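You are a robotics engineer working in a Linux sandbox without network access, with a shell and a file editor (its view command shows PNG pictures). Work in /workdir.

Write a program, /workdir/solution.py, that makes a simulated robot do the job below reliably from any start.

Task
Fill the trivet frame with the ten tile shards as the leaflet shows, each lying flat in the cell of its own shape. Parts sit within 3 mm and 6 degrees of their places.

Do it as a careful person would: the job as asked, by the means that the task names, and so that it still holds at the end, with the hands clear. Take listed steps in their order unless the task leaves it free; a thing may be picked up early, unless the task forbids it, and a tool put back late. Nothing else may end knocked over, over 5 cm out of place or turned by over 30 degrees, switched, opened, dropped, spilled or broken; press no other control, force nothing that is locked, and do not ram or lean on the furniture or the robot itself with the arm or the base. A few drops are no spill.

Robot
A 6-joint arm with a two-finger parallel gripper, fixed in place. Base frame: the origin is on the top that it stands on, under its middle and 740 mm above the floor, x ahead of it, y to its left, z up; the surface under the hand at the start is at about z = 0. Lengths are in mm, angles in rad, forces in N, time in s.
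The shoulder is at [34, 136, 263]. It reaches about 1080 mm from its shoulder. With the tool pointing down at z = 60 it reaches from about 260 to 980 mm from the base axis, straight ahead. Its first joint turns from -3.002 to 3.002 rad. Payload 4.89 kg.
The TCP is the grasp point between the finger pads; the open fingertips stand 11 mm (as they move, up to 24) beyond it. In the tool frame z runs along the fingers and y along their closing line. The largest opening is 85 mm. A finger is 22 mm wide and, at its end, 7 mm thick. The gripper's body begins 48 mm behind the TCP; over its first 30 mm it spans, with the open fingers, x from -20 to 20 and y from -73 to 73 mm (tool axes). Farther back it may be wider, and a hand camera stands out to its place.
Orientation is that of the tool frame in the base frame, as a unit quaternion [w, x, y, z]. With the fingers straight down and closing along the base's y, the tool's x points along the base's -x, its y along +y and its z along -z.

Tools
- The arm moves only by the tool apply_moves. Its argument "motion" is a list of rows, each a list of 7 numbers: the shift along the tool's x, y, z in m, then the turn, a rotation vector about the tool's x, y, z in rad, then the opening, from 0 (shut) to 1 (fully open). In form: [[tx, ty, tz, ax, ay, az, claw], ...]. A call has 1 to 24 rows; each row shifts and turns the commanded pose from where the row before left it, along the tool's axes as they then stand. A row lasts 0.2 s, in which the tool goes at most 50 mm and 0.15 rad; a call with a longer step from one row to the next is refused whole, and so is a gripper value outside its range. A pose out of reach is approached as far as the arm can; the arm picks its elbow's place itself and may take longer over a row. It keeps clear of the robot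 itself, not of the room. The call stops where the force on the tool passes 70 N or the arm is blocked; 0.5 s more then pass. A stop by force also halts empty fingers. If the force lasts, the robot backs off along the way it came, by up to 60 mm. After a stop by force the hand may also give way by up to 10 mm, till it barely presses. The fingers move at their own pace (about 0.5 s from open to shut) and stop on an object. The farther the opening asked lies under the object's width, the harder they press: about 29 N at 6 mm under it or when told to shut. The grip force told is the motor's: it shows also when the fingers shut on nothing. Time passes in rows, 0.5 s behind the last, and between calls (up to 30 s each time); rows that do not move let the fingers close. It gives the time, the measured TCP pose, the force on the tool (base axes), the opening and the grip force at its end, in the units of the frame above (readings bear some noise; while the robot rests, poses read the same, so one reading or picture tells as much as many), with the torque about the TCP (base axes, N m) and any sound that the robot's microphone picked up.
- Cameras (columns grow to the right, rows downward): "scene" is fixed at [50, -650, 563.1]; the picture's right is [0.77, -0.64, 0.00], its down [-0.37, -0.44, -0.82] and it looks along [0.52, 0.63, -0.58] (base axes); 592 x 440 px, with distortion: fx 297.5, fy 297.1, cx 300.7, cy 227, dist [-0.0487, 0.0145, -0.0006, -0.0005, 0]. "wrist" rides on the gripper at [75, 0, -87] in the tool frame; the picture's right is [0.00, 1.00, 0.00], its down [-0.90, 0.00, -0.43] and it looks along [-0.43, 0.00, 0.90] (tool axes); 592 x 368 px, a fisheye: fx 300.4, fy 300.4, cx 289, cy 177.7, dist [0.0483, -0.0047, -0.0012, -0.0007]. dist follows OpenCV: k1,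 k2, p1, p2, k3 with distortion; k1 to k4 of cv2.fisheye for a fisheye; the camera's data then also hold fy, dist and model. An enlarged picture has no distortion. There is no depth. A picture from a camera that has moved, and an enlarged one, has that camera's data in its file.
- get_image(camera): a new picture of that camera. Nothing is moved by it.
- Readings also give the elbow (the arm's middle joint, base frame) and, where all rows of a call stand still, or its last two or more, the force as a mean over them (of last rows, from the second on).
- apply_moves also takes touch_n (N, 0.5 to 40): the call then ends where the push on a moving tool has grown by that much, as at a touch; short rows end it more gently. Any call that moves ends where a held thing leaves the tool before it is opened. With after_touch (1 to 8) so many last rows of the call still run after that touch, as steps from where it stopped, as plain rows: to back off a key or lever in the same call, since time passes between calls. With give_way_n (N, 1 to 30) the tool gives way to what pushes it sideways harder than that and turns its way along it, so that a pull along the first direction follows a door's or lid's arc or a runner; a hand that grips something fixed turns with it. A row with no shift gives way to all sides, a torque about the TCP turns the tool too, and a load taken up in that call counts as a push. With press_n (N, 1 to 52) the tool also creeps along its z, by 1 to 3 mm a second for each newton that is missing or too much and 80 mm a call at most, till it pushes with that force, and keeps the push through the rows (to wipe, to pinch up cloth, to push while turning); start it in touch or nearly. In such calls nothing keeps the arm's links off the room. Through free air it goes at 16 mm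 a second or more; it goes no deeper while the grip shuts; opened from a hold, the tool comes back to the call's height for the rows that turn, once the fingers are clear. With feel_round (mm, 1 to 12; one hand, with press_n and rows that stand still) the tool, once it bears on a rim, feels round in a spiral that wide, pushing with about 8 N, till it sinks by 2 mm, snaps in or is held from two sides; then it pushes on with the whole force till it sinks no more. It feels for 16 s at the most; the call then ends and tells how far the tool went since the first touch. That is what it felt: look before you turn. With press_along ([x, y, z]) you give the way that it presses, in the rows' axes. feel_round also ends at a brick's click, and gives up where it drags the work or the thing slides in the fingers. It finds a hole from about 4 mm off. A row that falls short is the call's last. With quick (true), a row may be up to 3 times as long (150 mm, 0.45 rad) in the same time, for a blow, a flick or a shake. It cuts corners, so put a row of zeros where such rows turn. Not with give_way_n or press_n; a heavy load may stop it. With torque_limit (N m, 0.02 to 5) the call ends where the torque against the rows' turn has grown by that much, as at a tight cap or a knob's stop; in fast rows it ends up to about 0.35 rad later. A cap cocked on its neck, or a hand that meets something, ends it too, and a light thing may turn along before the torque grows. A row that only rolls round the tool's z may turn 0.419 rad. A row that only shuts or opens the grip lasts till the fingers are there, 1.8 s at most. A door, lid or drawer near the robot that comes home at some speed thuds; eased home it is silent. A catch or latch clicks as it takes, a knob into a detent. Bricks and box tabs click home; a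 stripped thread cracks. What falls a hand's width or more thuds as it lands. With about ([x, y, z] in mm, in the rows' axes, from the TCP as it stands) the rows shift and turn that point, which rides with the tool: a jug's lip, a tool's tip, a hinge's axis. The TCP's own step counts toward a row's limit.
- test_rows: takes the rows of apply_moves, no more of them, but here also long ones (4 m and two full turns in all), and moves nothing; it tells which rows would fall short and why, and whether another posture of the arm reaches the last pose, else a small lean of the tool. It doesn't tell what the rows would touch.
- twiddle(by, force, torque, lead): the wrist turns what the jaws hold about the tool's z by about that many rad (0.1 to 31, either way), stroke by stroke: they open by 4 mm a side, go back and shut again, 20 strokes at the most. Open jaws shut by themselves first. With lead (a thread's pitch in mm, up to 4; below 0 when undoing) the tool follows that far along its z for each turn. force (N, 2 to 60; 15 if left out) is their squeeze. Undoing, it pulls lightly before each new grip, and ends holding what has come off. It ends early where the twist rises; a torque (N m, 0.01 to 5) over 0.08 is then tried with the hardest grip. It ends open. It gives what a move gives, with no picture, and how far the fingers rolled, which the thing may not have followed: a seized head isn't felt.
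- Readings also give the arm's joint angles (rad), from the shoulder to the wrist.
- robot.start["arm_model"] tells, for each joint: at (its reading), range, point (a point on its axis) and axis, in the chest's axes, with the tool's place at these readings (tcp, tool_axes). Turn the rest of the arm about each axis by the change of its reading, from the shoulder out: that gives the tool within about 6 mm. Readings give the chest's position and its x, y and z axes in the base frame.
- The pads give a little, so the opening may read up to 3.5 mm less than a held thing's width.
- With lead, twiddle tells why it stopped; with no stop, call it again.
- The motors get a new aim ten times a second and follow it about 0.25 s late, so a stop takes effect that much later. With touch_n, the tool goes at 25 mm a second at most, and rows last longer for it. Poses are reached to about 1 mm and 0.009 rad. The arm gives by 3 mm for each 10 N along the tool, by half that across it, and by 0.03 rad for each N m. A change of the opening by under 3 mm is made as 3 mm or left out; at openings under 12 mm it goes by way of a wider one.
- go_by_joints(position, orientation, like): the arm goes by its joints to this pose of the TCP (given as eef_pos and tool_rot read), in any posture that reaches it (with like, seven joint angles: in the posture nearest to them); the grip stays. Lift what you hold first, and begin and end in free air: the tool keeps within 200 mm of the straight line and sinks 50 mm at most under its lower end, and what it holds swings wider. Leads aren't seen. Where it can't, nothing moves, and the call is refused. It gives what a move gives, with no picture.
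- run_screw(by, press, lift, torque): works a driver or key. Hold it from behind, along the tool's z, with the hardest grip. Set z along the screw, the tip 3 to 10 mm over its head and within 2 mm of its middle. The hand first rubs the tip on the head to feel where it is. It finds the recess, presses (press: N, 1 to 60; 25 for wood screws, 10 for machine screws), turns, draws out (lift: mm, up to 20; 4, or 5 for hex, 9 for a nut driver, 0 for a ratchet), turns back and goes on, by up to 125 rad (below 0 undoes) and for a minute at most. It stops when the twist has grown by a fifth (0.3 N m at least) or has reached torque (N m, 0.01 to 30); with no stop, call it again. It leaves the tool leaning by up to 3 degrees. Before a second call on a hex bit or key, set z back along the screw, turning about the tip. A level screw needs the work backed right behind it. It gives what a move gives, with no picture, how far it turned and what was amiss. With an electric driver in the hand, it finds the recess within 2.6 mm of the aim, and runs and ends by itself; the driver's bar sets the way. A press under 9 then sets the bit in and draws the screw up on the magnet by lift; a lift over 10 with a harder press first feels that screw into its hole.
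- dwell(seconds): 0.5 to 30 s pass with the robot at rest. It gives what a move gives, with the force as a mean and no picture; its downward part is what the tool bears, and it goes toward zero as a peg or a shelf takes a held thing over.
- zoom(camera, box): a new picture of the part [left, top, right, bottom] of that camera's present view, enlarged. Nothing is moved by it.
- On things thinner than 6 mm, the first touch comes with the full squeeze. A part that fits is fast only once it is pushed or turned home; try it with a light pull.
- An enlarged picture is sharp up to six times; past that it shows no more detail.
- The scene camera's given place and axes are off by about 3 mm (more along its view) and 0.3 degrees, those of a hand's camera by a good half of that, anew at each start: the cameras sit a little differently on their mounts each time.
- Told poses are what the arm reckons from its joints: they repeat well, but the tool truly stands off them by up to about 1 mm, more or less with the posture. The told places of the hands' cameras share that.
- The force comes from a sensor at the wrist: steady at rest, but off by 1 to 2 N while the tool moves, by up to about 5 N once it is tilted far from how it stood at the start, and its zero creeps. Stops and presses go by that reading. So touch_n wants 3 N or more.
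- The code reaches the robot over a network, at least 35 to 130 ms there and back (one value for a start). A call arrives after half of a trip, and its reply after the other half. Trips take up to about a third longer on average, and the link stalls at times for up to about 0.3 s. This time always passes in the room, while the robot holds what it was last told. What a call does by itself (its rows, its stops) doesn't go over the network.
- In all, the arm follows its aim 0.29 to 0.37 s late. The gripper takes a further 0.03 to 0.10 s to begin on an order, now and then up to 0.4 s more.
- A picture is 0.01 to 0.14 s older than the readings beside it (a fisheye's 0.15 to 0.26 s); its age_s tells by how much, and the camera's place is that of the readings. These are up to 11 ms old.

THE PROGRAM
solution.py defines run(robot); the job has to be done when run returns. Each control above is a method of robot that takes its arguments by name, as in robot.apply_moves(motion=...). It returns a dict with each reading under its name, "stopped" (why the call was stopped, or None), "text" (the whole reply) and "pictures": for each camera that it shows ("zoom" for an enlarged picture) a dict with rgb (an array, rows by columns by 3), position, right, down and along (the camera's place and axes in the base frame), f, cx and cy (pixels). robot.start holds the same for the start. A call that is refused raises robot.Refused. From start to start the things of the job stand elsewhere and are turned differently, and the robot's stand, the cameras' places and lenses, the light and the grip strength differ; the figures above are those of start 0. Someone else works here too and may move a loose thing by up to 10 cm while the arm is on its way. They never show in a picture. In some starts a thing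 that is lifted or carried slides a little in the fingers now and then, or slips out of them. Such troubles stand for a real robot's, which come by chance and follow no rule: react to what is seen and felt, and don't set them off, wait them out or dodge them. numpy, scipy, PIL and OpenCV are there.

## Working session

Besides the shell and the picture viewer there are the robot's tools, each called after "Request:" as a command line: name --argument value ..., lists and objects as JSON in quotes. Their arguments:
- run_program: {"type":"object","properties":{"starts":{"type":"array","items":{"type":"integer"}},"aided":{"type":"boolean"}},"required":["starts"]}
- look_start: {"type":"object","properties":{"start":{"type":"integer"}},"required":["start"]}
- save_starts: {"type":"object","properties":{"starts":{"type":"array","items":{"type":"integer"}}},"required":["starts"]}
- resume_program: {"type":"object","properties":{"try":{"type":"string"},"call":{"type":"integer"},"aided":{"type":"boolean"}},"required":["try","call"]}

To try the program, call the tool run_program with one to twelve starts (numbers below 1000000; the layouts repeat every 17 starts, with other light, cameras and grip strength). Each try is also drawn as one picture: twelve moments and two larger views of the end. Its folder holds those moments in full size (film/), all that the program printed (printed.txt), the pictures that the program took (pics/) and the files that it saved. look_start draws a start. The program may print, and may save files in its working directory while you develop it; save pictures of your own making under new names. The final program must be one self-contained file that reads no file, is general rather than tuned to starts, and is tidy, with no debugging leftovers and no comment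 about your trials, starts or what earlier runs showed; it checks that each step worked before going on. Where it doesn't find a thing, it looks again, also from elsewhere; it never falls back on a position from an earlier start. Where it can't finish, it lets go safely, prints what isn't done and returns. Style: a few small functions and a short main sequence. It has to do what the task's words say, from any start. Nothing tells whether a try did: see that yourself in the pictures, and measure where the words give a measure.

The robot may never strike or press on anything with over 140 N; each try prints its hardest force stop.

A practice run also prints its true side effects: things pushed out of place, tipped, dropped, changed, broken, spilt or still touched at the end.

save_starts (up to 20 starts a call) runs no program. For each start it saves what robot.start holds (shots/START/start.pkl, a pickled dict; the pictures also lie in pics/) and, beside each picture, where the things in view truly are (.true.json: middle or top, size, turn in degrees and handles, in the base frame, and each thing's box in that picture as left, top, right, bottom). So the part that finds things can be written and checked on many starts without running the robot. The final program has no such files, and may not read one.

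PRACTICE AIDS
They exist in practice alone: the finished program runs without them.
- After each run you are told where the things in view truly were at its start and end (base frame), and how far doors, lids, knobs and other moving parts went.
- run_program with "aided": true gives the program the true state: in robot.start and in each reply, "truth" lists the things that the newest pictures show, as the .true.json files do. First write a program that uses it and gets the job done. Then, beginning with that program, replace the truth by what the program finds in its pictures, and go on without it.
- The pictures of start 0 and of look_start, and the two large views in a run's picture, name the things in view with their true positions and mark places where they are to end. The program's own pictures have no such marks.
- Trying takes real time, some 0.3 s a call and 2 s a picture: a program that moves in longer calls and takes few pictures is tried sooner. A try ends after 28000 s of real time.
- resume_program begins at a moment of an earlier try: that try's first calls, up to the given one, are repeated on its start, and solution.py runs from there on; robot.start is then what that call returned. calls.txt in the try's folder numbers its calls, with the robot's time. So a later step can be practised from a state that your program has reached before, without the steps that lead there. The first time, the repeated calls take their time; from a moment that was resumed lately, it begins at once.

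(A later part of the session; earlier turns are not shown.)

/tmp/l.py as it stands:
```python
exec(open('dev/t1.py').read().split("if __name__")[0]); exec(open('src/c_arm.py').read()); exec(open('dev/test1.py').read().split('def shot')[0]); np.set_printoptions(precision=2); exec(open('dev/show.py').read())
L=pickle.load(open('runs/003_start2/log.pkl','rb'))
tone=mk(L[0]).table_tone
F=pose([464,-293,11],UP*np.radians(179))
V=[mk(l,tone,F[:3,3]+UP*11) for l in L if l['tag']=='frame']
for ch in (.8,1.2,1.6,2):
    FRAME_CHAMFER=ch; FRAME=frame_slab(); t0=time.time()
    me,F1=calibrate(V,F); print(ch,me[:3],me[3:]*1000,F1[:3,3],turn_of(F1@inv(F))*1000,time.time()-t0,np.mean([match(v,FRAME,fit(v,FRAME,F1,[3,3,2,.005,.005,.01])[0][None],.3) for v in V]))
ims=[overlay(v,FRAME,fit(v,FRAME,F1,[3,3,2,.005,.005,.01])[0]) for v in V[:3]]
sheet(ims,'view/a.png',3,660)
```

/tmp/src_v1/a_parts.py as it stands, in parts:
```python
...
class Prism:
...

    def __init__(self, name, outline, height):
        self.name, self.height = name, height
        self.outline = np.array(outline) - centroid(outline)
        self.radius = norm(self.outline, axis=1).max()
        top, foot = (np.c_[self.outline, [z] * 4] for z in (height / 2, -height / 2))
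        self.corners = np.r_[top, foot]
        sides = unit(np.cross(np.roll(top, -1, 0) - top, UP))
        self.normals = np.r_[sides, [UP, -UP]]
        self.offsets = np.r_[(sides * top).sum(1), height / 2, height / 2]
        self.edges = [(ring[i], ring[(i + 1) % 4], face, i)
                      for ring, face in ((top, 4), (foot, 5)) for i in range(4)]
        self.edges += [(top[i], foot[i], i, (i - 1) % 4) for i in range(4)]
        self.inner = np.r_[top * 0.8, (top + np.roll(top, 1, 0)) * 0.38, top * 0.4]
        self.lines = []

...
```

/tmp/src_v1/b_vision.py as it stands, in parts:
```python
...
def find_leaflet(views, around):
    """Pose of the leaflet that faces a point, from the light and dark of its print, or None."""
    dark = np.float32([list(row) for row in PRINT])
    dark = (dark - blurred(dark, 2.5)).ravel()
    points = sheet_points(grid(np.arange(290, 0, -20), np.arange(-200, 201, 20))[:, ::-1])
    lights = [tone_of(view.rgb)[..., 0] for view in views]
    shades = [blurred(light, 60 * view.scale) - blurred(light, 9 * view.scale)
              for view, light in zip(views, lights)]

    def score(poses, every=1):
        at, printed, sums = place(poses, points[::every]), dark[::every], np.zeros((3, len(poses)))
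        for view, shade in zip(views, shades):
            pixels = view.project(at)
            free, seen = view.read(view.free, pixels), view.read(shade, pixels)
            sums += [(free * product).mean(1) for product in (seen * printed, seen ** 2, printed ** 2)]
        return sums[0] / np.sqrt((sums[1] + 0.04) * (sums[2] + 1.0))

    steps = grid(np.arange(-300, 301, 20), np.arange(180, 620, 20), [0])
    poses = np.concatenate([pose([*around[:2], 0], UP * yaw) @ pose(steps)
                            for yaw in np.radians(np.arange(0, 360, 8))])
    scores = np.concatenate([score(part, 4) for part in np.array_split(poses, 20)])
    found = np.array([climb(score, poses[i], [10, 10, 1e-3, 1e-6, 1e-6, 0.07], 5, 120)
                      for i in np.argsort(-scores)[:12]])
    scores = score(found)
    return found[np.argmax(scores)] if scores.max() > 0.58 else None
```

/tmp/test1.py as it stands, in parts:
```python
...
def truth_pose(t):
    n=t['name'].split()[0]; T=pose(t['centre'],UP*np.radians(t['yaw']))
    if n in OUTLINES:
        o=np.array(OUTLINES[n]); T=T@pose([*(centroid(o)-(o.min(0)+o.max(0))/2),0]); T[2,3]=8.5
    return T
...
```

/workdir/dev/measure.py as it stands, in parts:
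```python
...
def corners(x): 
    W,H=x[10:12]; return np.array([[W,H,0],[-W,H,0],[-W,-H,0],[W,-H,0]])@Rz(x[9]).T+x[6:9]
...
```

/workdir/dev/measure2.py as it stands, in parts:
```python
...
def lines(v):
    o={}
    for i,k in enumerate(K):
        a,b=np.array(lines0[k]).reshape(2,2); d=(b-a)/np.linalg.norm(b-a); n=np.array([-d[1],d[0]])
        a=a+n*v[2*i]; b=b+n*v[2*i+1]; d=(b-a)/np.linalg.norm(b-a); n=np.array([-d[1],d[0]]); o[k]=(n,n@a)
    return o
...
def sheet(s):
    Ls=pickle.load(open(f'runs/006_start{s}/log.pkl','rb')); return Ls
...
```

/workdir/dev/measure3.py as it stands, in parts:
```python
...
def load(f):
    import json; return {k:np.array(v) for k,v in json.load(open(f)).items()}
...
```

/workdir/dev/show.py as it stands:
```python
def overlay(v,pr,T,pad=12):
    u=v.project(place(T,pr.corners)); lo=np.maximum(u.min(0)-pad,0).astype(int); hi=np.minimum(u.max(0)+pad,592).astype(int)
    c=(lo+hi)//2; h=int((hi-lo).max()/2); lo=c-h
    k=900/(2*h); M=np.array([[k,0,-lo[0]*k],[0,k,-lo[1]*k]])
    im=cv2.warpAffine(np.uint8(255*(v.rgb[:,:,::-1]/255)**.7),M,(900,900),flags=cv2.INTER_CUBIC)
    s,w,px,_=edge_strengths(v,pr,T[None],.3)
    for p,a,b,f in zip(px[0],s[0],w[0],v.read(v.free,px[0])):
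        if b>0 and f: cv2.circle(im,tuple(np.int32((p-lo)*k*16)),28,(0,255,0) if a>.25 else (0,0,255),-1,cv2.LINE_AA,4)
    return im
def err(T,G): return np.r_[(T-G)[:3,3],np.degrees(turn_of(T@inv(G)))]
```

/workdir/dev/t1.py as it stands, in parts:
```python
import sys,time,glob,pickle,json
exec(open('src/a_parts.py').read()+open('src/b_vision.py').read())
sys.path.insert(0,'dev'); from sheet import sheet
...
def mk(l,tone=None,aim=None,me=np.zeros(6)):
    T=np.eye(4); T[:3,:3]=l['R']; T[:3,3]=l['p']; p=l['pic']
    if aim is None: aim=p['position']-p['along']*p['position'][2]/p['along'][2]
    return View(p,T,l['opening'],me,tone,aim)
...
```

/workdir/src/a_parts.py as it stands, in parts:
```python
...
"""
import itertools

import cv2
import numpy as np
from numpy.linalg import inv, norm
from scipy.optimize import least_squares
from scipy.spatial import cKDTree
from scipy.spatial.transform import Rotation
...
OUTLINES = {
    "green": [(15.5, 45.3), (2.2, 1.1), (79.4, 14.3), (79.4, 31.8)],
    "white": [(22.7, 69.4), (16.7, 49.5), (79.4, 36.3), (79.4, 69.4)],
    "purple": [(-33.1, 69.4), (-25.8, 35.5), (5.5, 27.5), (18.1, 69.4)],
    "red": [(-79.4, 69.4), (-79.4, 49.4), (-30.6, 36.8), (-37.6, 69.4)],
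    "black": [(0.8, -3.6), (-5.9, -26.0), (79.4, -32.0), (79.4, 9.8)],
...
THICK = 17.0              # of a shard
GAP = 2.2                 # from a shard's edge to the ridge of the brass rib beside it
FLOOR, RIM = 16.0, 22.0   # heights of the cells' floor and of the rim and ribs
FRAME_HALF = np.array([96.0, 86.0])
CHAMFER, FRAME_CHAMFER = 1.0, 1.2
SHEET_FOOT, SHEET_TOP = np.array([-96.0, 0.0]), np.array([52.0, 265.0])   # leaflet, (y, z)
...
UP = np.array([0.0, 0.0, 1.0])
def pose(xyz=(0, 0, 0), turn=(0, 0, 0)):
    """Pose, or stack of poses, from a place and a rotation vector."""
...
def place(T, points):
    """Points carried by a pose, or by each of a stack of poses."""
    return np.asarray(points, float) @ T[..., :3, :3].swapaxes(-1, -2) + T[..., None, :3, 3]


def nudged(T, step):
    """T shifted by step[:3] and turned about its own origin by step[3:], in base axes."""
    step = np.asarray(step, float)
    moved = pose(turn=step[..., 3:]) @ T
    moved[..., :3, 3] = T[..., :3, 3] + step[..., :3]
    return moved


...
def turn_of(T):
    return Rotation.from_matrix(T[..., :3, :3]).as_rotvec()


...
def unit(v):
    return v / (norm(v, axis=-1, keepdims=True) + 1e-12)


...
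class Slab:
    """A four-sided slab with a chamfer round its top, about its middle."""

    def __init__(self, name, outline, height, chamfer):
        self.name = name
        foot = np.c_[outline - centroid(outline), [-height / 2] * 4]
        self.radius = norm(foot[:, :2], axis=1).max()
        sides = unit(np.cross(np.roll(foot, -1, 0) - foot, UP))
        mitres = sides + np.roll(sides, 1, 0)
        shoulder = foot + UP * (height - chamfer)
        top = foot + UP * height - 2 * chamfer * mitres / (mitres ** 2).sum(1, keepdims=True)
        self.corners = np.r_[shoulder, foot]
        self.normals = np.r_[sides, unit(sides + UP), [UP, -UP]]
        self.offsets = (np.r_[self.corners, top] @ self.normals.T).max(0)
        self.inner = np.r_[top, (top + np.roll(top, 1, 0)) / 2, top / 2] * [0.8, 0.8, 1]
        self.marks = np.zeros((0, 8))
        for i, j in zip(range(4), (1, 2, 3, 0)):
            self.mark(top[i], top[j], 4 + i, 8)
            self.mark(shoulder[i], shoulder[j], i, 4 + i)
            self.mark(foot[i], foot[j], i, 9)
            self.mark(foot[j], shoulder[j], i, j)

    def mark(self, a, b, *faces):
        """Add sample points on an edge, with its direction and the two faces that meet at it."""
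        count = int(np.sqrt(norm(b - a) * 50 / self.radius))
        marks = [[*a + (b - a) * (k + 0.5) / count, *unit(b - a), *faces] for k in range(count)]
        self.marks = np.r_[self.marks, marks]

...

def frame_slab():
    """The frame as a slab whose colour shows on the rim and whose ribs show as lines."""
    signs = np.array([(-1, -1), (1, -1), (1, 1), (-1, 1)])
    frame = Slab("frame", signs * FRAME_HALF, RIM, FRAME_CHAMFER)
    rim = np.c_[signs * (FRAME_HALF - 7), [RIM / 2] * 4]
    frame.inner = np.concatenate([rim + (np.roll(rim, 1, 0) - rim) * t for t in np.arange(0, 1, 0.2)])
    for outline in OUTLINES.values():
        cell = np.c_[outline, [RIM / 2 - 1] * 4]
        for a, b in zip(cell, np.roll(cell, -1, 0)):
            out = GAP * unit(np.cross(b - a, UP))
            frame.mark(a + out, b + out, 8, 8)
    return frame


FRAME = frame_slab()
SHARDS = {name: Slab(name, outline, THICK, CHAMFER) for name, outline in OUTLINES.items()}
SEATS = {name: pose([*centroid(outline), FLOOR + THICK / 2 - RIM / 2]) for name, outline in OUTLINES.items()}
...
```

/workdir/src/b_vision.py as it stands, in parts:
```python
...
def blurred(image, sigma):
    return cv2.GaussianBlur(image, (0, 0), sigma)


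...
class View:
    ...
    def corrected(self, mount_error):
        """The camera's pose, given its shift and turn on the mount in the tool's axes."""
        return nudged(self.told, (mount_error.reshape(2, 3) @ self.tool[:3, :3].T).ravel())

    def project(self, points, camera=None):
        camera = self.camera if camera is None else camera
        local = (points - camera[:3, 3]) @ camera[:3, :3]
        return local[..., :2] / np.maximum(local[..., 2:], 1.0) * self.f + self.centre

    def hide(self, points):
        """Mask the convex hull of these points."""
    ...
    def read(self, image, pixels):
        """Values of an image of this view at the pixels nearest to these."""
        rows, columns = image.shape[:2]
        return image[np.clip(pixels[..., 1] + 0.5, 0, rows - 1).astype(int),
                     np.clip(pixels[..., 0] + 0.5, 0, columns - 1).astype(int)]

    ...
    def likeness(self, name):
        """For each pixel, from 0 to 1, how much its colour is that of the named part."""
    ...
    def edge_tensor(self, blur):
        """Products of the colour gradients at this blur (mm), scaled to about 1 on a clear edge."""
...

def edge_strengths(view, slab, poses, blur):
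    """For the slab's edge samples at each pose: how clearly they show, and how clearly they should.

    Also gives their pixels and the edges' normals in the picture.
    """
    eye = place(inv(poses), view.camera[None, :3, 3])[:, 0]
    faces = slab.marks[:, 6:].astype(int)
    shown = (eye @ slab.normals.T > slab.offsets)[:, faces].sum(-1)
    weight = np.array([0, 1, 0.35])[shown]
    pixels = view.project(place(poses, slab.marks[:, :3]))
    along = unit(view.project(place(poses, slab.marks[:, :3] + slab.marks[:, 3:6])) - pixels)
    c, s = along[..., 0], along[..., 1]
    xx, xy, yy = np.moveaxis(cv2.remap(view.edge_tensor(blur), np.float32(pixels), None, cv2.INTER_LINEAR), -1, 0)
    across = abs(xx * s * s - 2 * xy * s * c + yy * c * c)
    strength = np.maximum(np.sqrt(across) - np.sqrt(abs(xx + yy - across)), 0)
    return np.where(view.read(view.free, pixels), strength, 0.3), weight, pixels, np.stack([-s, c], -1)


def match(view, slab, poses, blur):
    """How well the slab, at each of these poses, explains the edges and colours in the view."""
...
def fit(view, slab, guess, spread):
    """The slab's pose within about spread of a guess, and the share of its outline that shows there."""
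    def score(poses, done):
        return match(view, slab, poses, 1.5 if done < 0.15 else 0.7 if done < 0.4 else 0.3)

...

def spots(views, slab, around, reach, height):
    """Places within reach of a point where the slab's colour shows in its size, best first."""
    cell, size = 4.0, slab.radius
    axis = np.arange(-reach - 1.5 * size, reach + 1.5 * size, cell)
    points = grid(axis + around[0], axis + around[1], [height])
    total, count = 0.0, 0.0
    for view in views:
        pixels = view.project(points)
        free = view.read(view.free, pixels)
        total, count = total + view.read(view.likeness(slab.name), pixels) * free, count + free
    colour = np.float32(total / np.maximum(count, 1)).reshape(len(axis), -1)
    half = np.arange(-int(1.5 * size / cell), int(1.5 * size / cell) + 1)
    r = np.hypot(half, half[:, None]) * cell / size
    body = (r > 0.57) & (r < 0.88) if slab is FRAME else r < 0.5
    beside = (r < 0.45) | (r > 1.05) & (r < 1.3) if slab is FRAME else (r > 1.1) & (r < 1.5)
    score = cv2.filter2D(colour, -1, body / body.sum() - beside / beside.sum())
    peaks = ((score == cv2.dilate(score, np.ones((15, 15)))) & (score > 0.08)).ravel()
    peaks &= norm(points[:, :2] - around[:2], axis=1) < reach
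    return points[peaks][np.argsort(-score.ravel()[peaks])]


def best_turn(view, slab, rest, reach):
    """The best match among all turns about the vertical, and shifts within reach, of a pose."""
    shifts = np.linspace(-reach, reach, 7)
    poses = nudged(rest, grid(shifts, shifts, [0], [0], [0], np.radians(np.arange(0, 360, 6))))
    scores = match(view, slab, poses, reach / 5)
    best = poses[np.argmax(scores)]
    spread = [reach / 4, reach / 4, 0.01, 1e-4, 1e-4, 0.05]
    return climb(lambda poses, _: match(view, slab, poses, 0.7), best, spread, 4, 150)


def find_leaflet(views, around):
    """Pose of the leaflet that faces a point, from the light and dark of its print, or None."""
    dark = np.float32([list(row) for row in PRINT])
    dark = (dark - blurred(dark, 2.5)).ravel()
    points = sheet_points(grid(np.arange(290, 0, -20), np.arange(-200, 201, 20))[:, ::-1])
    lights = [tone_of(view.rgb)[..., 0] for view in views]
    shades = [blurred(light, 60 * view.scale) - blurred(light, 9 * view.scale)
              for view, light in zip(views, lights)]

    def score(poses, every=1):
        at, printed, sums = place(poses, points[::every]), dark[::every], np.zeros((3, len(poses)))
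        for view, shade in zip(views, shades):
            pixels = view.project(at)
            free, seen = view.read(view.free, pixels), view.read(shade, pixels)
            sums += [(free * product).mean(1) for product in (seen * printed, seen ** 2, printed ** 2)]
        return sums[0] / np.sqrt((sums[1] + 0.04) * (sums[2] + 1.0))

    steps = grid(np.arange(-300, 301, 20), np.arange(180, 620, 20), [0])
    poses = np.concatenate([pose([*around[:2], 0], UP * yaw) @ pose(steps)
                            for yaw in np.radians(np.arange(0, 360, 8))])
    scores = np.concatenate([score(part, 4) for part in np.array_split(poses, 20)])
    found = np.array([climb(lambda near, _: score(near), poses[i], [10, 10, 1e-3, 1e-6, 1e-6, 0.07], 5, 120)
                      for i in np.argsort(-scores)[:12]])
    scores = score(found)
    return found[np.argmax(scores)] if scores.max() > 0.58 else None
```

View /workdir/view/a.png

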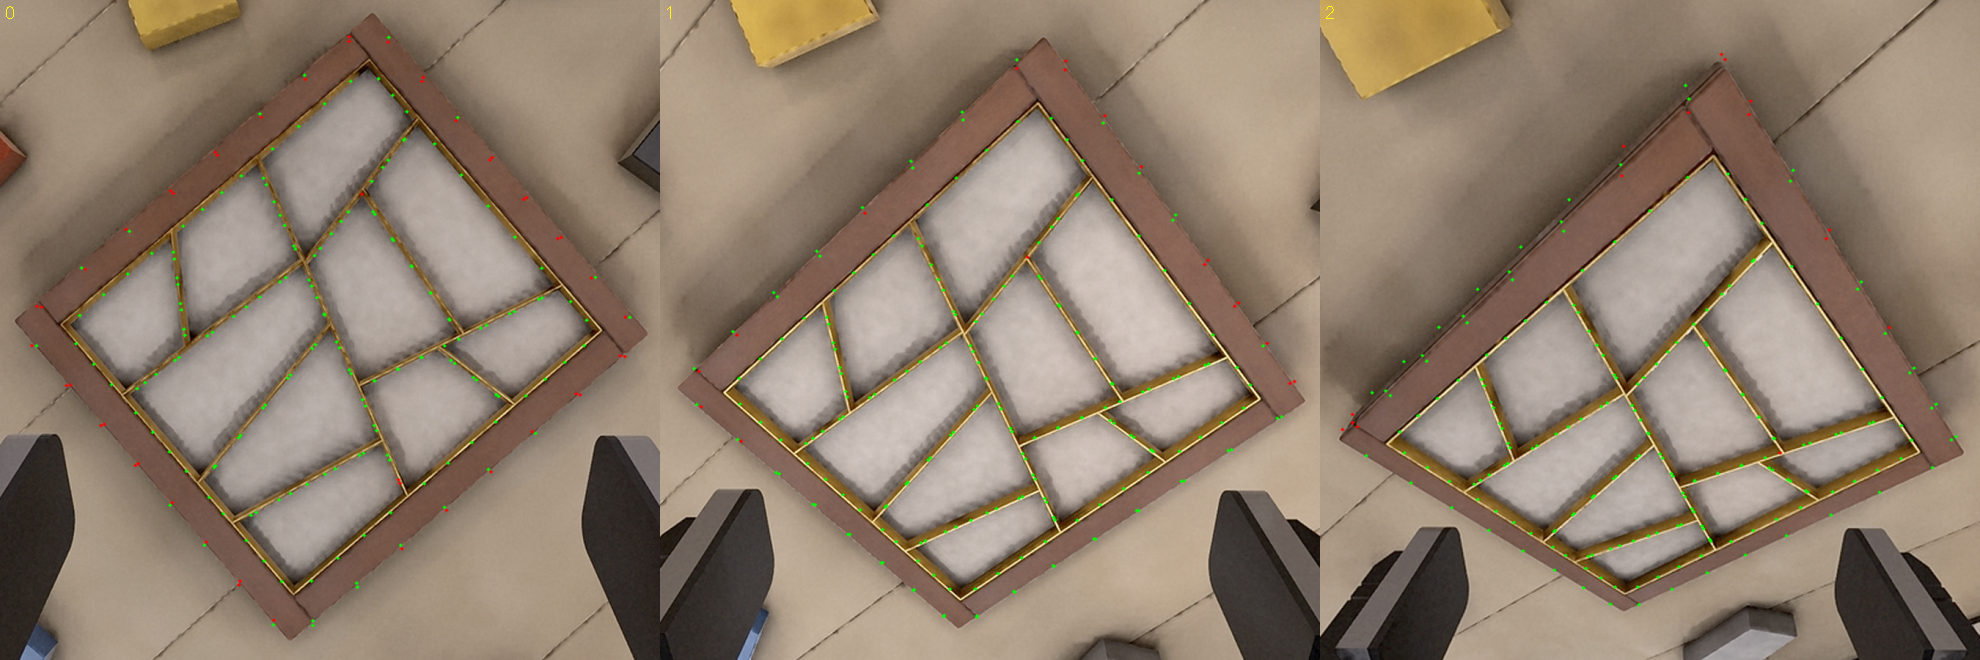

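```bash
cd /workdir && python3 - <<'E'
s=open('src/a_parts.py').read()
a=s.index("def frame_slab"); b=s.index("SHARDS = ")
s=s[:a]+'''def frame_slab(ribs):
    """The frame as a slab whose colour shows on the rim, with or without its ribs as lines."""
    signs = np.array([(-1, -1), (1, -1), (1, 1), (-1, 1)])
    frame = Slab("frame", signs * FRAME_HALF, RIM, FRAME_CHAMFER)
    rim = np.c_[signs * (FRAME_HALF - 7), [RIM / 2] * 4]
    frame.inner = np.concatenate([rim + (np.roll(rim, 1, 0) - rim) * t for t in np.arange(0, 1, 0.2)])
    for outline in OUTLINES.values() if ribs else ():
        cell = np.c_[outline, [RIM / 2 - 1] * 4]
        for a, b in zip(cell, np.roll(cell, -1, 0)):
            out = GAP * unit(np.cross(b - a, UP))
            frame.mark(a + out, b + out, 8, 8)
    return frame


FRAME, RIBBED = frame_slab(ribs=False), frame_slab(ribs=True)
'''+s[b:]
s=s.replace("norm(b - a) * 50 / self.radius","norm(b - a) * 120 / self.radius")
open('src/a_parts.py','w').write(s)
E
sed -i 's/frame_slab()/frame_slab(False)/; s/(.8,1.2,1.6,2)/(.6,.9,1.2,1.5,1.8)/' /tmp/l.py; python3 /tmp/l.py
```

```text
1.2523359960744587
0.6 [-0.84  0.11 -0.4 ] [-0.01 -2.44 -3.72] [ 464.06 -293.35   10.74] [-1.49  0.39  0.14] 3.808486223220825 0.6252091966788335
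1.209764244122772
0.9 [-0.87  0.08 -0.54] [ 0.76 -2.22 -4.99] [ 463.92 -293.53   11.04] [ 0.44 -1.54  1.72] 1.7430710792541504 0.6176268157519796
1.257624103660684
1.2 [-0.74  0.33 -0.45] [ 1.57 -2.67 -5.11] [ 463.97 -293.52   11.33] [ 0.57 -1.4   2.29] 1.8569467067718506 0.6079869264543364
1.380008890708251
1.5 [-0.66  0.97 -0.26] [ 3.19 -3.24 -3.9 ] [ 464.05 -293.52   11.56] [ 0.4  -0.39  1.3 ] 2.1558761596679688 0.5981531962535286
1.2251756103842437
1.8 [-0.87  0.15 -0.49] [ 0.09 -2.19 -2.67] [ 464.   -293.47   11.87] [ 0.91 -0.77 -0.2 ] 1.8347499370574951 0.5918128990318682
```

```bash
cd /workdir && cat > /tmp/l2.py <<'E'
exec(open('/tmp/l.py').read().split("for ch")[0])
FRAME_CHAMFER=.9; FRAME=frame_slab(False)
ims=[]
for v in V:
    T,s=fit(v,FRAME,F,[4,4,3,.01,.01,.03]); print(err(T,F),round(s,2),match(v,FRAME,T[None],.3),v.scale); ims.append(overlay(v,FRAME,T))
sheet(ims[:6],'view/a.png',3,660)
E
python3 /tmp/l2.py
```

```text
[ 0.61  1.09 -0.06 -0.23 -0.15 -0.05] 0.94 [0.55] 2.1686162427215705
[ 0.64  1.14 -0.8   0.04 -0.31 -0.14] 0.92 [0.67] 2.045180355627477
[ 0.34  0.51 -0.98 -0.02 -0.31 -0.16] 0.88 [0.67] 1.860397244408632
[-1.57  0.44  0.04  0.02  0.19 -0.2 ] 0.92 [0.59] 2.170819426912378
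[-2.52 -0.14 -0.28  0.55 -0.3  -0.11] 0.92 [0.64] 2.0520375197225276
[-0.63 -1.14 -1.49  0.21 -0.09 -0.07] 0.96 [0.7] 1.8978372720228398
[ 0.8  -0.77  4.62  0.04  0.07 -0.15] 0.9 [0.56] 2.1707990554153658
[-2.98 -4.07  2.2  -0.04  0.19 -0.22] 0.94 [0.61] 2.041447828899632
[-0.21 -1.06 -0.98 -0.08  0.2  -0.13] 0.97 [0.7] 1.8897050127441872
[ 2.98 -0.1   5.5   0.09  0.18 -0.32] 0.88 [0.54] 2.173955913499646
[ 0.93 -1.6  -1.06  0.   -0.01 -0.17] 0.84 [0.6] 2.048158877580433
[ 0.77 -2.1  -0.58  0.01 -0.24 -0.26] 0.84 [0.62] 1.8789083433447327
```

View /workdir/view/a.png

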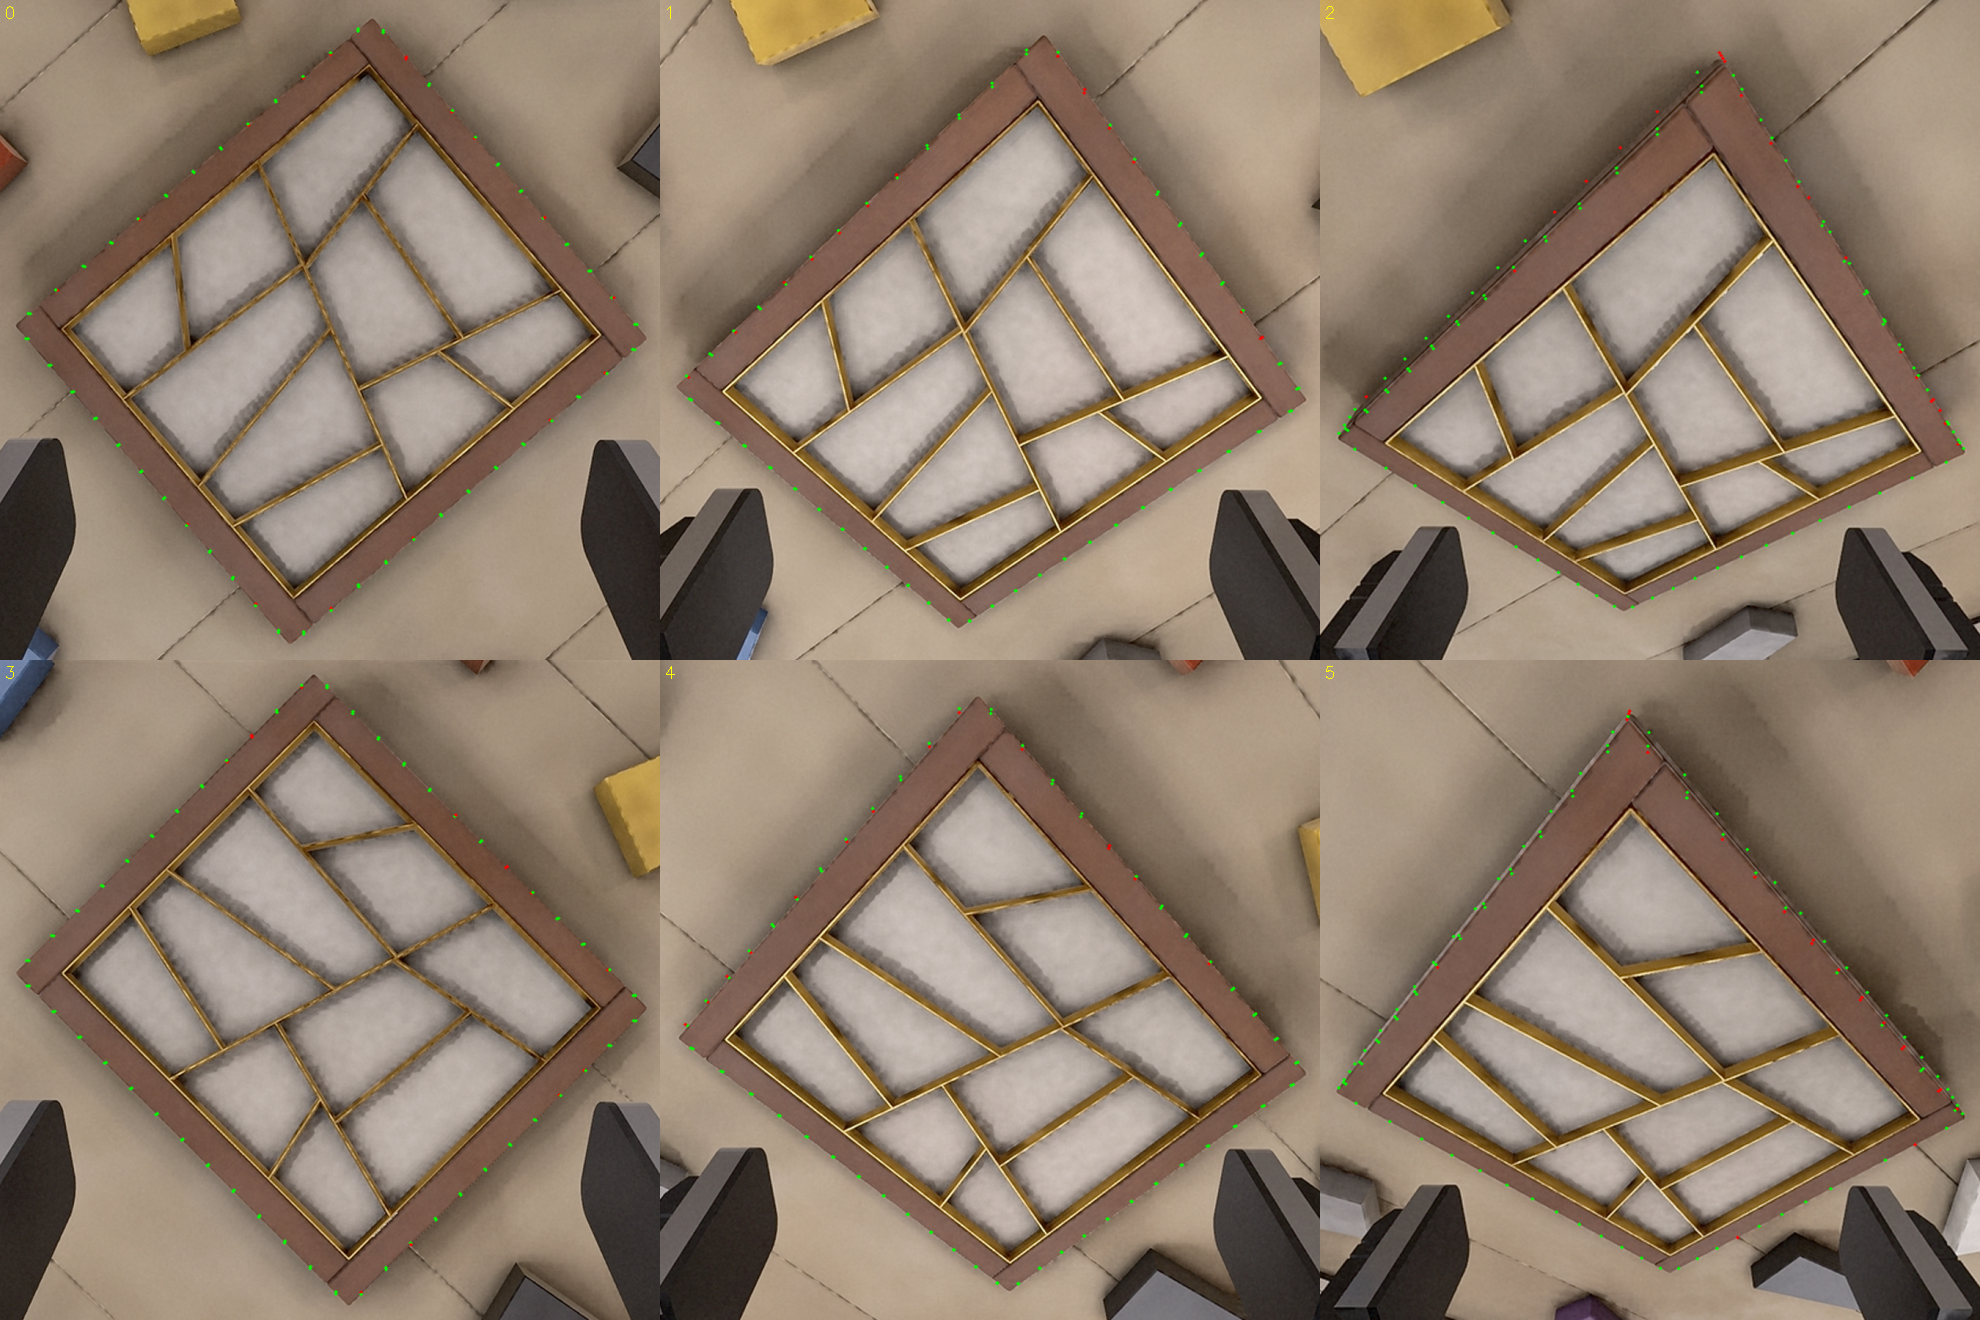

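```bash
cd /workdir && python3 - <<'E'
s=open('src/b_vision.py').read()
a=s.index("def edge_strengths"); b=s.index("def spots")
s=s[:a]+'''def marks_in(view, slab, poses):
    """The slab's edge samples at each pose: their pixels, their edges' normals and their weights.

    The weight is 1 on the silhouette, less between two faces that show, and 0 on hidden edges.
    """
    eye = place(inv(poses), view.camera[None, :3, 3])[:, 0]
    facing = (eye @ slab.normals.T - slab.offsets) / norm(eye, axis=1, keepdims=True)
    facing = np.sort(facing[:, slab.marks[:, 6:].astype(int)])
    weight = np.where(facing[..., 0] > 0, np.minimum(2 * facing[..., 0], 0.4), facing[..., 1] > 0)
    pixels = view.project(place(poses, slab.marks[:, :3]))
    along = unit(view.project(place(poses, slab.marks[:, :3] + slab.marks[:, 3:6])) - pixels)
    return pixels, along[..., ::-1] * [-1, 1], weight


def match(view, slab, poses, blur):
    """How well the slab, at each of these poses, explains the edges and colours in the view."""
    def colour(at):
        return np.where(view.read(view.free, at), view.read(view.likeness(slab.name), at), 0.3)

    pixels, normal, weight = marks_in(view, slab, poses)
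    c, s = normal[..., 0], normal[..., 1]
    xx, xy, yy = np.moveaxis(view.read(view.edge_tensor(blur), pixels), -1, 0)
    across = abs(xx * c * c + 2 * xy * c * s + yy * s * s)
    edge = np.maximum(np.sqrt(across) - np.sqrt(abs(xx + yy - across)), 0)
    edge = np.where(view.read(view.free, pixels), edge, 0.3)
    outward = np.sign(((pixels - view.project(poses[:, None, :3, 3])) * normal).sum(-1, keepdims=True))
    spill = np.average(colour(pixels + normal * outward * 3 * view.scale), 1, (weight == 1) + 1e-6)
    fill = colour(view.project(place(poses, slab.inner))).mean(1)
    return np.average(edge, 1, weight + 1e-6) + 0.4 * (fill - spill)


def climb(score, T, spread, rounds=6, count=200):
    """Cross-entropy search for the best-scoring pose within about spread of T."""
    random = np.random.default_rng(0)
    mean, shape, best = np.zeros(6), np.eye(6), np.zeros(6)
    for _ in range(rounds):
        steps = np.r_[[best], random.multivariate_normal(mean, shape, count)]
        scores = score(nudged(T, steps * spread)) - 0.005 * (steps ** 2).sum(1)
        elite = steps[np.argsort(-scores)[:count // 10]]
        best, mean, shape = elite[0], elite.mean(0), 0.7 * np.cov(elite.T) + 0.3 * shape
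    return nudged(T, best * spread)


ACROSS = np.linspace(-5, 5, 201)      # where, in mm across an edge, colour steps are sampled
G0=0.04; KK=100

def profiles(view, slab, state, x):
    """Colour steps across the slab's edges, and how the edges move across with each unknown in x.

    state(x) gives the slab's pose and the camera's. Also returns the samples' weights.
    """
    T, view.camera = state(x)
    pixels, normal, weight = (values[0] for values in marks_in(view, slab, T[None]))
    moves = [view.project(place(moved, slab.marks[:, :3]), camera) - pixels
             for moved, camera in map(state, x + 1e-3 * np.eye(len(x)))]
    slopes = (np.array(moves) * normal).sum(-1).T / 1e-3 / view.scale
    along = normal[:, None, ::-1] * [1, -1]
    at = pixels[:, None] + ACROSS[:, None] * view.scale * normal[:, None]
    level = blurred(np.log(view.rgb + 12), 0.8)
    step = np.mean([side * cv2.remap(level, np.float32(at + side * 0.6 * normal[:, None] + k * along), None,
                                     cv2.INTER_CUBIC) for side in (-1, 1) for k in range(-4, 5, 2)], axis=0)
    step = 2 * norm(step, axis=-1)
    step = step / (step + 0.5 * step.max(1, keepdims=True) + G0)
    free = view.read(view.free, at) > 0
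    used = (weight > 0) & free[:, abs(ACROSS) < 1].all(1)
    return (step * free)[used], slopes[used], weight[used]


def align(steps, slopes, weight, x):
    """The unknowns near x, and not far from zero, that put the most edge samples on colour steps."""
    random = np.random.default_rng(0)
    share, rows = weight / max(weight.sum(), 30), np.arange(len(steps))
    crowd = np.zeros((1, len(x)))
    for size in np.geomspace(1.0, 0.03, 16):
        shape = inv(slopes.T * share @ slopes * len(x) / size ** 2 + np.eye(len(x)) / size)
        crowd = np.r_[crowd, np.resize(crowd, (600, len(x))) + random.multivariate_normal(0 * x, shape, 600)]
        table = gaussian_filter1d(steps, 0.4 * size / 0.05)
        at = np.clip(np.round((crowd @ slopes.T - ACROSS[0]) / 0.05), 0, len(ACROSS) - 1).astype(int)
        scores = table[rows, at] @ share - ((x + crowd) ** 2).sum(1) / (2 * KK)
        order = np.argsort(-scores)[:50]
        crowd, hits = crowd[order], steps[rows, at[order[0]]]
    outline = weight == 1
    return x + crowd[0], scores.max(), (hits[outline] > 0.25).sum() / max(outline.sum(), 12)


def fit(view, slab, guess, spread):
    """The slab's pose within about spread of a guess, and the share of its outline that shows there."""
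    def state(x):
        return nudged(guess, x * spread), view.camera

    rough = climb(lambda poses: match(view, slab, poses, 1.2), guess, spread)
    starts = np.zeros(6), np.r_[(rough - guess)[:3, 3], turn_of(rough @ inv(guess))] / spread
    x = max((align(*profiles(view, slab, state, x), x) for x in starts), key=lambda found: found[1])[0]
    x, _, support = align(*profiles(view, slab, state, x), x)
    return state(x)[0], support


def calibrate(views, frame):
    """The camera's error on its mount, and the frame's pose, that agree best with views from all round."""
    mount_spread = np.array([1.5, 1.5, 1.5, 0.005, 0.005, 0.005])
    frame_spread = np.array([4, 4, 0.6, 0.002, 0.002, 0.02])

    def state(view, x):
        return nudged(frame, x[6:] * frame_spread), view.corrected(x[:6] * mount_spread)

    x = np.zeros(12)
    for _ in range(4):
        found = [profiles(view, FRAME, partial(state, view), x) for view in views]
        x, sc, support = align(*map(np.concatenate, zip(*found)), x)
    print(round(sc,3),end=' ')
    return x[:6] * mount_spread, state(views[0], x)[0], support


'''+s[b:]
s=s.replace("lambda poses, _: match(view, slab, poses, 0.7)","lambda poses: match(view, slab, poses, 0.8)").replace("climb(lambda near, _: score(near), poses[i]","climb(score, poses[i]")
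open('src/b_vision.py','w').write(s)
s=open('src/a_parts.py').read()
s=s.replace("import itertools\n","import itertools\nfrom functools import partial\n").replace("from scipy.optimize import least_squares\n","from scipy.ndimage import gaussian_filter1d\n")
open('src/a_parts.py','w').write(s)
s=open('dev/show.py').read()
s=s.replace("""    s,w,px,_=edge_strengths(v,pr,T[None],.3)
    for p,a,b,f in zip(px[0],s[0],w[0],v.read(v.free,px[0])):""","""    px,_,w=marks_in(v,pr,T[None])
    for p,a,b,f in zip(px[0],w[0]==1,w[0],v.read(v.free,px[0])):""")
open('dev/show.py','w').write(s)
E
cat > /tmp/l.py <<'E'
exec(open('dev/t1.py').read().split("if __name__")[0]); exec(open('src/c_arm.py').read()); exec(open('dev/test1.py').read().split('def shot')[0]); np.set_printoptions(precision=2); exec(open('dev/show.py').read())
L=pickle.load(open('runs/003_start2/log.pkl','rb'))
tone=mk(L[0]).table_tone
F=pose([464,-293,11],UP*np.radians(179))
V=[mk(l,tone,F[:3,3]+UP*11) for l in L if l['tag']=='frame']
for ch in (.6,.9,1.2,1.5,1.8):
    FRAME_CHAMFER=ch; FRAME=frame_slab(False); t0=time.time()
    me,F1,sup=calibrate(V,F); print(ch,me[:3],me[3:]*1000,F1[:3,3],turn_of(F1@inv(F))*1000,round(time.time()-t0,1),round(sup,2))
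FRAME_CHAMFER=.9; FRAME=frame_slab(False)
for k in range(3):
  for st in ([0,0,0,0,0,0],[3,-2,0,0,0,.015]):
    me,F1,sup=calibrate(V[k::3],nudged(F,st)); print(k,me[:3],me[3:]*1000,F1[:3,3],turn_of(F1@inv(F))*1000,round(sup,2))
me,F1,sup=calibrate(V,F);print()
for v in V:
    T,s=fit(v,FRAME,F1,[4,4,3,.01,.01,.03]); print(err(T,F1),round(s,2))
E
python3 /tmp/l.py
```

```text
0.491 0.6 [-0.26  0.09 -0.77] [-0.82 -3.47 -1.4 ] [ 463.95 -293.47   10.91] [ 0.02 -0.12 -2.  ] 1.4 0.95
0.483 0.9 [-0.3   0.21 -0.54] [-0.43 -3.57 -0.98] [ 464.   -293.49   11.01] [-0.3  -0.36 -2.11] 1.6 0.94
0.47 1.2 [-0.42  0.36 -0.42] [ 0.27 -3.19 -1.63] [ 464.   -293.42   11.16] [ 0.07 -0.52 -1.5 ] 1.8 0.95
0.454 1.5 [-0.28  0.34 -0.2 ] [ 0.16 -3.8  -1.74] [ 464.03 -293.41   11.34] [ 0.09 -0.03 -1.2 ] 1.9 0.95
0.437 1.8 [-0.16  0.17 -0.02] [-0.75 -4.27 -0.98] [ 464.01 -293.43   11.49] [-0.44  0.19 -1.68] 1.9 0.94
0.491 0 [-0.84  0.25 -0.37] [-0.71 -2.04 -0.67] [ 463.97 -293.48   11.  ] [-0.27  0.28 -3.  ] 1.0
0.484 0 [-0.55  0.16 -0.31] [-0.52 -2.87 -1.02] [ 464.03 -293.49   11.  ] [-0.16  0.42 -2.31] 1.0
0.512 1 [-0.6   0.43 -0.67] [-0.06 -2.73 -0.19] [ 463.95 -293.53   10.98] [-0.02  0.11 -2.63] 0.99
0.506 1 [-0.34  0.44 -0.39] [ 0.44 -3.88 -1.18] [ 463.93 -293.53   10.92] [-0.05 -0.1  -1.3 ] 0.99
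0.475 2 [ 0.03  0.17 -1.19] [-0.27 -1.75 -0.67] [ 464.38 -293.81   10.81] [ 0.06  0.27 -2.42] 0.94
0.468 2 [-0.05  0.12 -1.14] [-0.11 -1.55 -1.8 ] [ 464.37 -293.79   10.83] [ 0.49  0.46 -1.14] 0.94
0.483 
[-0.26 -0.05  0.47 -0.1  -0.17  0.08] 1.0
[ 0.01  0.48  0.2  -0.02 -0.22  0.05] 1.0
[ 0.11  0.16  0.05 -0.15 -0.13  0.12] 0.84
[-0.22 -0.05  0.53  0.15 -0.   -0.  ] 1.0
[-0.1  -0.39 -0.21 -0.   -0.02  0.06] 1.0
[ 0.13 -0.93 -0.48 -0.03 -0.26  0.15] 0.96
[ 0.03  0.01  0.57  0.02 -0.15  0.03] 1.0
[-0.19 -0.06 -0.07  0.01 -0.02  0.05] 1.0
[ 0.04  0.19 -0.1   0.18 -0.11  0.08] 1.0
[ 0.    0.15  0.36  0.15 -0.08 -0.07] 1.0
[ 0.02 -0.11  0.21 -0.04  0.1   0.12] 0.98
[-0.13  1.29 -0.15 -0.31  0.02  0.12] 0.98
```

```bash
cd /workdir && sed -i 's/CHAMFER, FRAME_CHAMFER = 1.0, 1.2/CHAMFER, FRAME_CHAMFER = 1.0, 0.7/' src/a_parts.py && cat > /tmp/l2.py <<'E'
exec(open('/tmp/l.py').read().split("for ch")[0])
me,F1,sup=calibrate(V,F); print(me)
TR={t['name'].split()[0]:t for t in L[0]['truth']}
def grown(o,g):
    o=np.array(o); d=unit(np.roll(o,-1,0)-o); n=d[:,::-1]*[1,-1]; m=n+np.roll(n,1,0); return o+2*g*m/(m**2).sum(1,keepdims=True)
VS=[(l['tag'],mk(l,tone,np.array(TR[l['tag']]['centre']),me)) for l in L if l['tag'] in OUTLINES]
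P=[fit(v,SHARDS[n],truth_pose(TR[n]),[2,2,.3,.002,.002,.03])[0] for n,v in VS]
for g in (0,.1,.2,.3,.4):
    out=[]
    for c in (.5,.7,.9,1.1):
        sc=[]
        for (n,v),T in zip(VS,P):
            T=T.copy(); T[2,3]=8.5
            sl=Slab(n,grown(OUTLINES[n],g),17,c); st=lambda x:(nudged(T,x*[1,1,.2,.002,.002,.02]),v.camera)
            sc.append(align(*profiles(v,sl,st,np.zeros(6)),np.zeros(6))[1])
        out.append(np.mean(sc))
    print(g,np.array(out)*100)
E
time python3 /tmp/l2.py
```

```text
0.489 [-0.23  0.17 -0.77 -0.   -0.   -0.  ]
0 [41.97 39.15 36.72 35.29]
0.1 [45.05 42.35 39.21 37.87]
0.2 [46.81 44.9  41.5  39.93]
0.3 [46.15 45.81 42.89 40.94]
0.4 [43.56 43.93 42.18 40.39]
real	0m29.240s
user	0m34.591s
sys	0m0.772s
```

```bash
cd /workdir && cat > /tmp/l3.py <<'E'
exec(open('/tmp/l2.py').read().split("for g in")[0])
import collections
acc=collections.defaultdict(list)
for (n,v),T in zip(VS,P):
    T=T.copy(); T[2,3]=8.5
    sl=Slab(n,grown(OUTLINES[n],.2),17,.6); st=lambda x:(nudged(T,x*[1,1,.2,.002,.002,.02]),v.camera)
    T=st(align(*profiles(v,sl,st,np.zeros(6)),np.zeros(6))[0])[0]
    s0=Slab(n,grown(OUTLINES[n],.2),17,1e-3); lv=np.log(v.rgb+12)
    for i in range(4):
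        a,b=place(T,s0.corners[[i,(i+1)%4]]); nr=T[:3,:3]@s0.normals[i]; e=v.camera[:3,3]-(a+b)/2; ang=np.degrees(np.arctan2(e@nr,e[2]))
        o=np.arange(-2.5,1.51,.1); pts=a+(b-a)*np.linspace(.15,.85,60)[:,None,None]+o[None,:,None]*nr
        pr=cv2.remap(lv,np.float32(v.project(pts)),None,cv2.INTER_CUBIC).mean(0); g=norm(np.gradient(pr,axis=0),axis=1)
        acc[int(np.round(ang/12))*12].append(g/g.max())
print('    ',' '.join(f'{x*10:3.0f}' for x in o))
for k in sorted(acc): print(f'{k:3d} ',' '.join(f'{x*99:3.0f}' for x in np.mean(acc[k],0)),len(acc[k]))
E
time python3 /tmp/l3.py
```

```text
0.489 [-0.23  0.17 -0.77 -0.   -0.   -0.  ]
     -25 -24 -23 -22 -21 -20 -19 -18 -17 -16 -15 -14 -13 -12 -11 -10  -9  -8  -7  -6  -5  -4  -3  -2  -1   0   1   2   3   4   5   6   7   8   9  10  11  12  13  14  15
-36    1   1   1   1   1   1   1   1   1   1   1   1   1   2   5   6  14  28  31  37  48  54  63  55  30  11  12   7   3   2   2   2   1   1   1   1   2   2   2   2   2 5
-24    1   1   1   1   1   1   1   1   1   1   1   1   1   1   2   4   8  14  23  40  59  70  69  57  47  33  20  14   7   4   4   3   2   3   3   3   3   2   2   2   2 27
-12    1   1   1   1   1   1   1   1   1   1   1   1   1   1   1   2   4   6  16  26  29  29  40  55  69  68  49  31  19  11   7   5   4   4   3   2   2   3   3   3   2 33
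  0    1   1   1   1   1   1   1   1   1   1   1   1   1   1   1   3   4   8  23  38  33  22  22  31  53  65  57  40  28  17   9   7   6   7   9  12  11   9  10   9   7 26
 12    1   1   1   1   1   1   1   1   1   1   1   1   1   1   1   3   5  10  29  51  51  32  28  23  20  20  34  52  46  30  30  25  16  11   8   5   4   3   4   5   6 22
 24    1   1   1   1   1   1   1   1   2   1   1   1   2   1   3   6   6  19  37  43  41  36  29  20  20  14  22  46  56  47  26  20  21  17  10   6   4   4   4   3   4 7
real	0m11.320s
user	0m12.578s
sys	0m0.824s
```

```bash
cd /workdir && python3 - <<'E'
exec(open('src/a_parts.py').read())
def grown(o,g):
    o=np.array(o); d=unit(np.roll(o,-1,0)-o); n=d[:,::-1]*[1,-1]; m=n+np.roll(n,1,0); return o+2*g*m/(m**2).sum(1,keepdims=True)
s=open('src/a_parts.py').read()
a=s.index('    "green": [(15.5'); b=s.index("}\nTHICK")
s=s[:a]+''.join(f'    "{n}": {[tuple(map(float,v)) for v in np.round(grown(o,.2),1)]},\n' for n,o in OUTLINES.items())+s[b:]
s=s.replace("GAP = 2.2 ","GAP = 2.0 ").replace("CHAMFER, FRAME_CHAMFER = 1.0, 0.7","CHAMFER = 0.6").replace("FRAME_CHAMFER","CHAMFER")
s=s.replace("def __init__(self, name, outline, height, chamfer):","def __init__(self, name, outline, height):").replace("(height - chamfer)","(height - CHAMFER)").replace("2 * chamfer *","2 * CHAMFER *").replace("RIM, CHAMFER)","RIM)").replace("THICK, CHAMFER)","THICK)")
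open('src/a_parts.py','w').write(s)
E
cat > dev/t2.py <<'E'
exec(open('dev/t1.py').read().split("if __name__")[0]); exec(open('src/c_arm.py').read()); exec(open('dev/test1.py').read().split('def shot')[0]); np.set_printoptions(precision=2); exec(open('dev/show.py').read())
L=[l for l in pickle.load(open('runs/008_start4/log.pkl','rb')) if l['tag']!='scene']
tone=mk(L[0],aim=L[0]['aim']).table_tone
F=pose([530,-220,11],UP*np.pi)
V=[]
def tp(l):
    t=[t for t in l['truth'] if t['name'].startswith(l['name'])][0]; G=truth_pose(t); G[2,3]=np.mean(t['foot_top_z']); return G
for l in L:
    if l['tag'] in('hoverframe','end'):
        v=mk(l,tone,l['aim']); V.append(v)
        if l['tag']!='end': v.hide(place(tp(l),SHARDS[l['name']].corners*1.05))
t0=time.time(); me,F,sup=calibrate(V,F); print(me[:3],me[3:]*1000,F[:3,3],turn_of(F@pose(turn=UP*np.pi))*1000,time.time()-t0,sup)
rng=np.random.default_rng(0); E={}; ims=[]
for l in L:
    if l['tag']=='end': continue
    n=l['name']; G=tp(l)
    v=mk(l,tone,l['aim'],me); t0=time.time()
    sp=np.array([3,3,.7,.01,.01,.06] if l['tag'] in('pre','seated') else [2,2,1.5,.04,.04,.05])
    T,sup=fit(v,SHARDS[n],nudged(G,rng.normal(size=6)*sp*np.array([1,1,0.3,.3,.3,1])),sp)
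    h=inv(v.tool)@T
    if l['tag']=='lift': h0=h
    E.setdefault(l['tag'],[]).append(np.r_[err(T,G),sup])
    if l['tag'][:5]=='hover': E.setdefault('d'+l['tag'],[]).append(np.r_[err(h,h0),sup])
    if l['tag']=='hoverframe':
        v.hide(place(T,SHARDS[n].corners*1.05)); T2,s2=fit(v,FRAME,F,[1,1,.5,.001,.001,.005]); E.setdefault('F',[]).append(np.r_[err(T2,F),s2])
    elif sup<.8 or abs(err(T,G)).max()>1.5: ims.append(overlay(v,SHARDS[n],T)); print(n,l['tag'],err(T,G),sup)
for k,e in E.items(): print(f'{k:12s}',np.mean(e,0),np.std(e,0),np.abs(e).max(0)[:6],np.min(e,0)[6].round(2))
print(time.time()-t0)
if ims: sheet(ims[:6],'view/a.png',3,660)
E
python3 dev/t2.py
```

```text
0.471 [-1.32  0.12  1.91] [ 1.42 -1.14 -0.2 ] [ 530.53 -220.49   11.3 ] [ 0.47 -0.07 -0.25] 1.436535120010376 0.905982905982906
green hover [-5.32  0.47 -0.99  0.4   3.11 -0.09] 0.6756756756756757
purple lift [ 0.89 -0.18  0.27  0.21  0.42  0.08] 0.7391304347826086
purple hover [ 1.   -0.29  0.02  0.36 -0.86 -0.02] 0.782608695652174
red hover [ 1.62 -0.26 -0.88  0.67 -1.64 -0.15] 0.9069767441860465
black lift [ 0.57 -0.13  2.16  1.53  0.46  0.02] 1.0
black hover [ 0.47 -0.06 -0.12  0.39  1.22 -0.26] 0.7714285714285715
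black seated [ 2.5   0.79 -0.2   0.18  0.04  0.25] 0.75
yellow seated [ 0.21 -0.3   1.55  0.77 -0.08 -0.28] 1.0
pink lift [ 0.08  1.16 -1.14  2.12 -1.21 -0.68] 0.8333333333333334
orange lift [ 1.   -1.87 -1.14 -1.6  -1.08 -0.35] 0.8
orange hover [ 1.35 -0.94 -1.07  0.12 -2.12  0.62] 0.868421052631579
blue hover [ 1.54 -0.69 -0.07  0.08 -0.55 -0.31] 1.0
pre          [ 0.8  -0.66  0.35 -0.15 -0.21 -0.15  0.97] [0.29 0.15 0.73 0.31 0.29 0.28 0.05] [1.17 0.85 1.49 0.49 0.68 0.61] 0.88
lift         [ 0.68 -0.56  0.23  0.2  -0.23 -0.22  0.91] [0.36 0.73 1.05 1.08 0.73 0.22 0.1 ] [1.12 1.87 2.16 2.12 1.21 0.68] 0.74
hover        [ 0.28 -0.46 -0.11  0.44 -0.03 -0.02  0.87] [1.94 0.42 0.7  0.37 1.43 0.29 0.1 ] [5.32 0.99 1.11 1.18 3.11 0.62] 0.68
dhover       [ 0.8   0.05  0.13 -0.33  0.11 -0.08  0.87] [2.01 0.5  0.83 0.61 1.53 0.31 0.1 ] [6.6  0.91 1.63 1.71 2.95 0.74] 0.68
hoverframe   [ 0.38 -0.4  -0.26  0.38 -0.86  0.1   0.96] [1.62 0.49 0.61 0.65 1.25 0.53 0.08] [4.25 0.94 1.79 1.37 3.61 1.07] 0.74
dhoverframe  [-0.28 -0.15  0.27 -0.11 -0.14 -0.2   0.96] [1.61 0.61 1.14 0.64 1.06 0.46 0.08] [4.81 1.22 3.23 1.1  2.03 1.14] 0.74
F            [ 0.   -0.04  0.02  0.   -0.01 -0.    0.97] [0.25 0.26 0.38 0.01 0.01 0.06 0.05] [0.56 0.52 0.87 0.01 0.03 0.1 ] 0.85
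seated       [ 0.65 -0.48  0.59  0.12 -0.35  0.    0.94] [0.72 0.52 0.59 0.26 0.27 0.26 0.07] [2.5  1.1  1.55 0.77 0.67 0.34] 0.75
0.257826566696167
```

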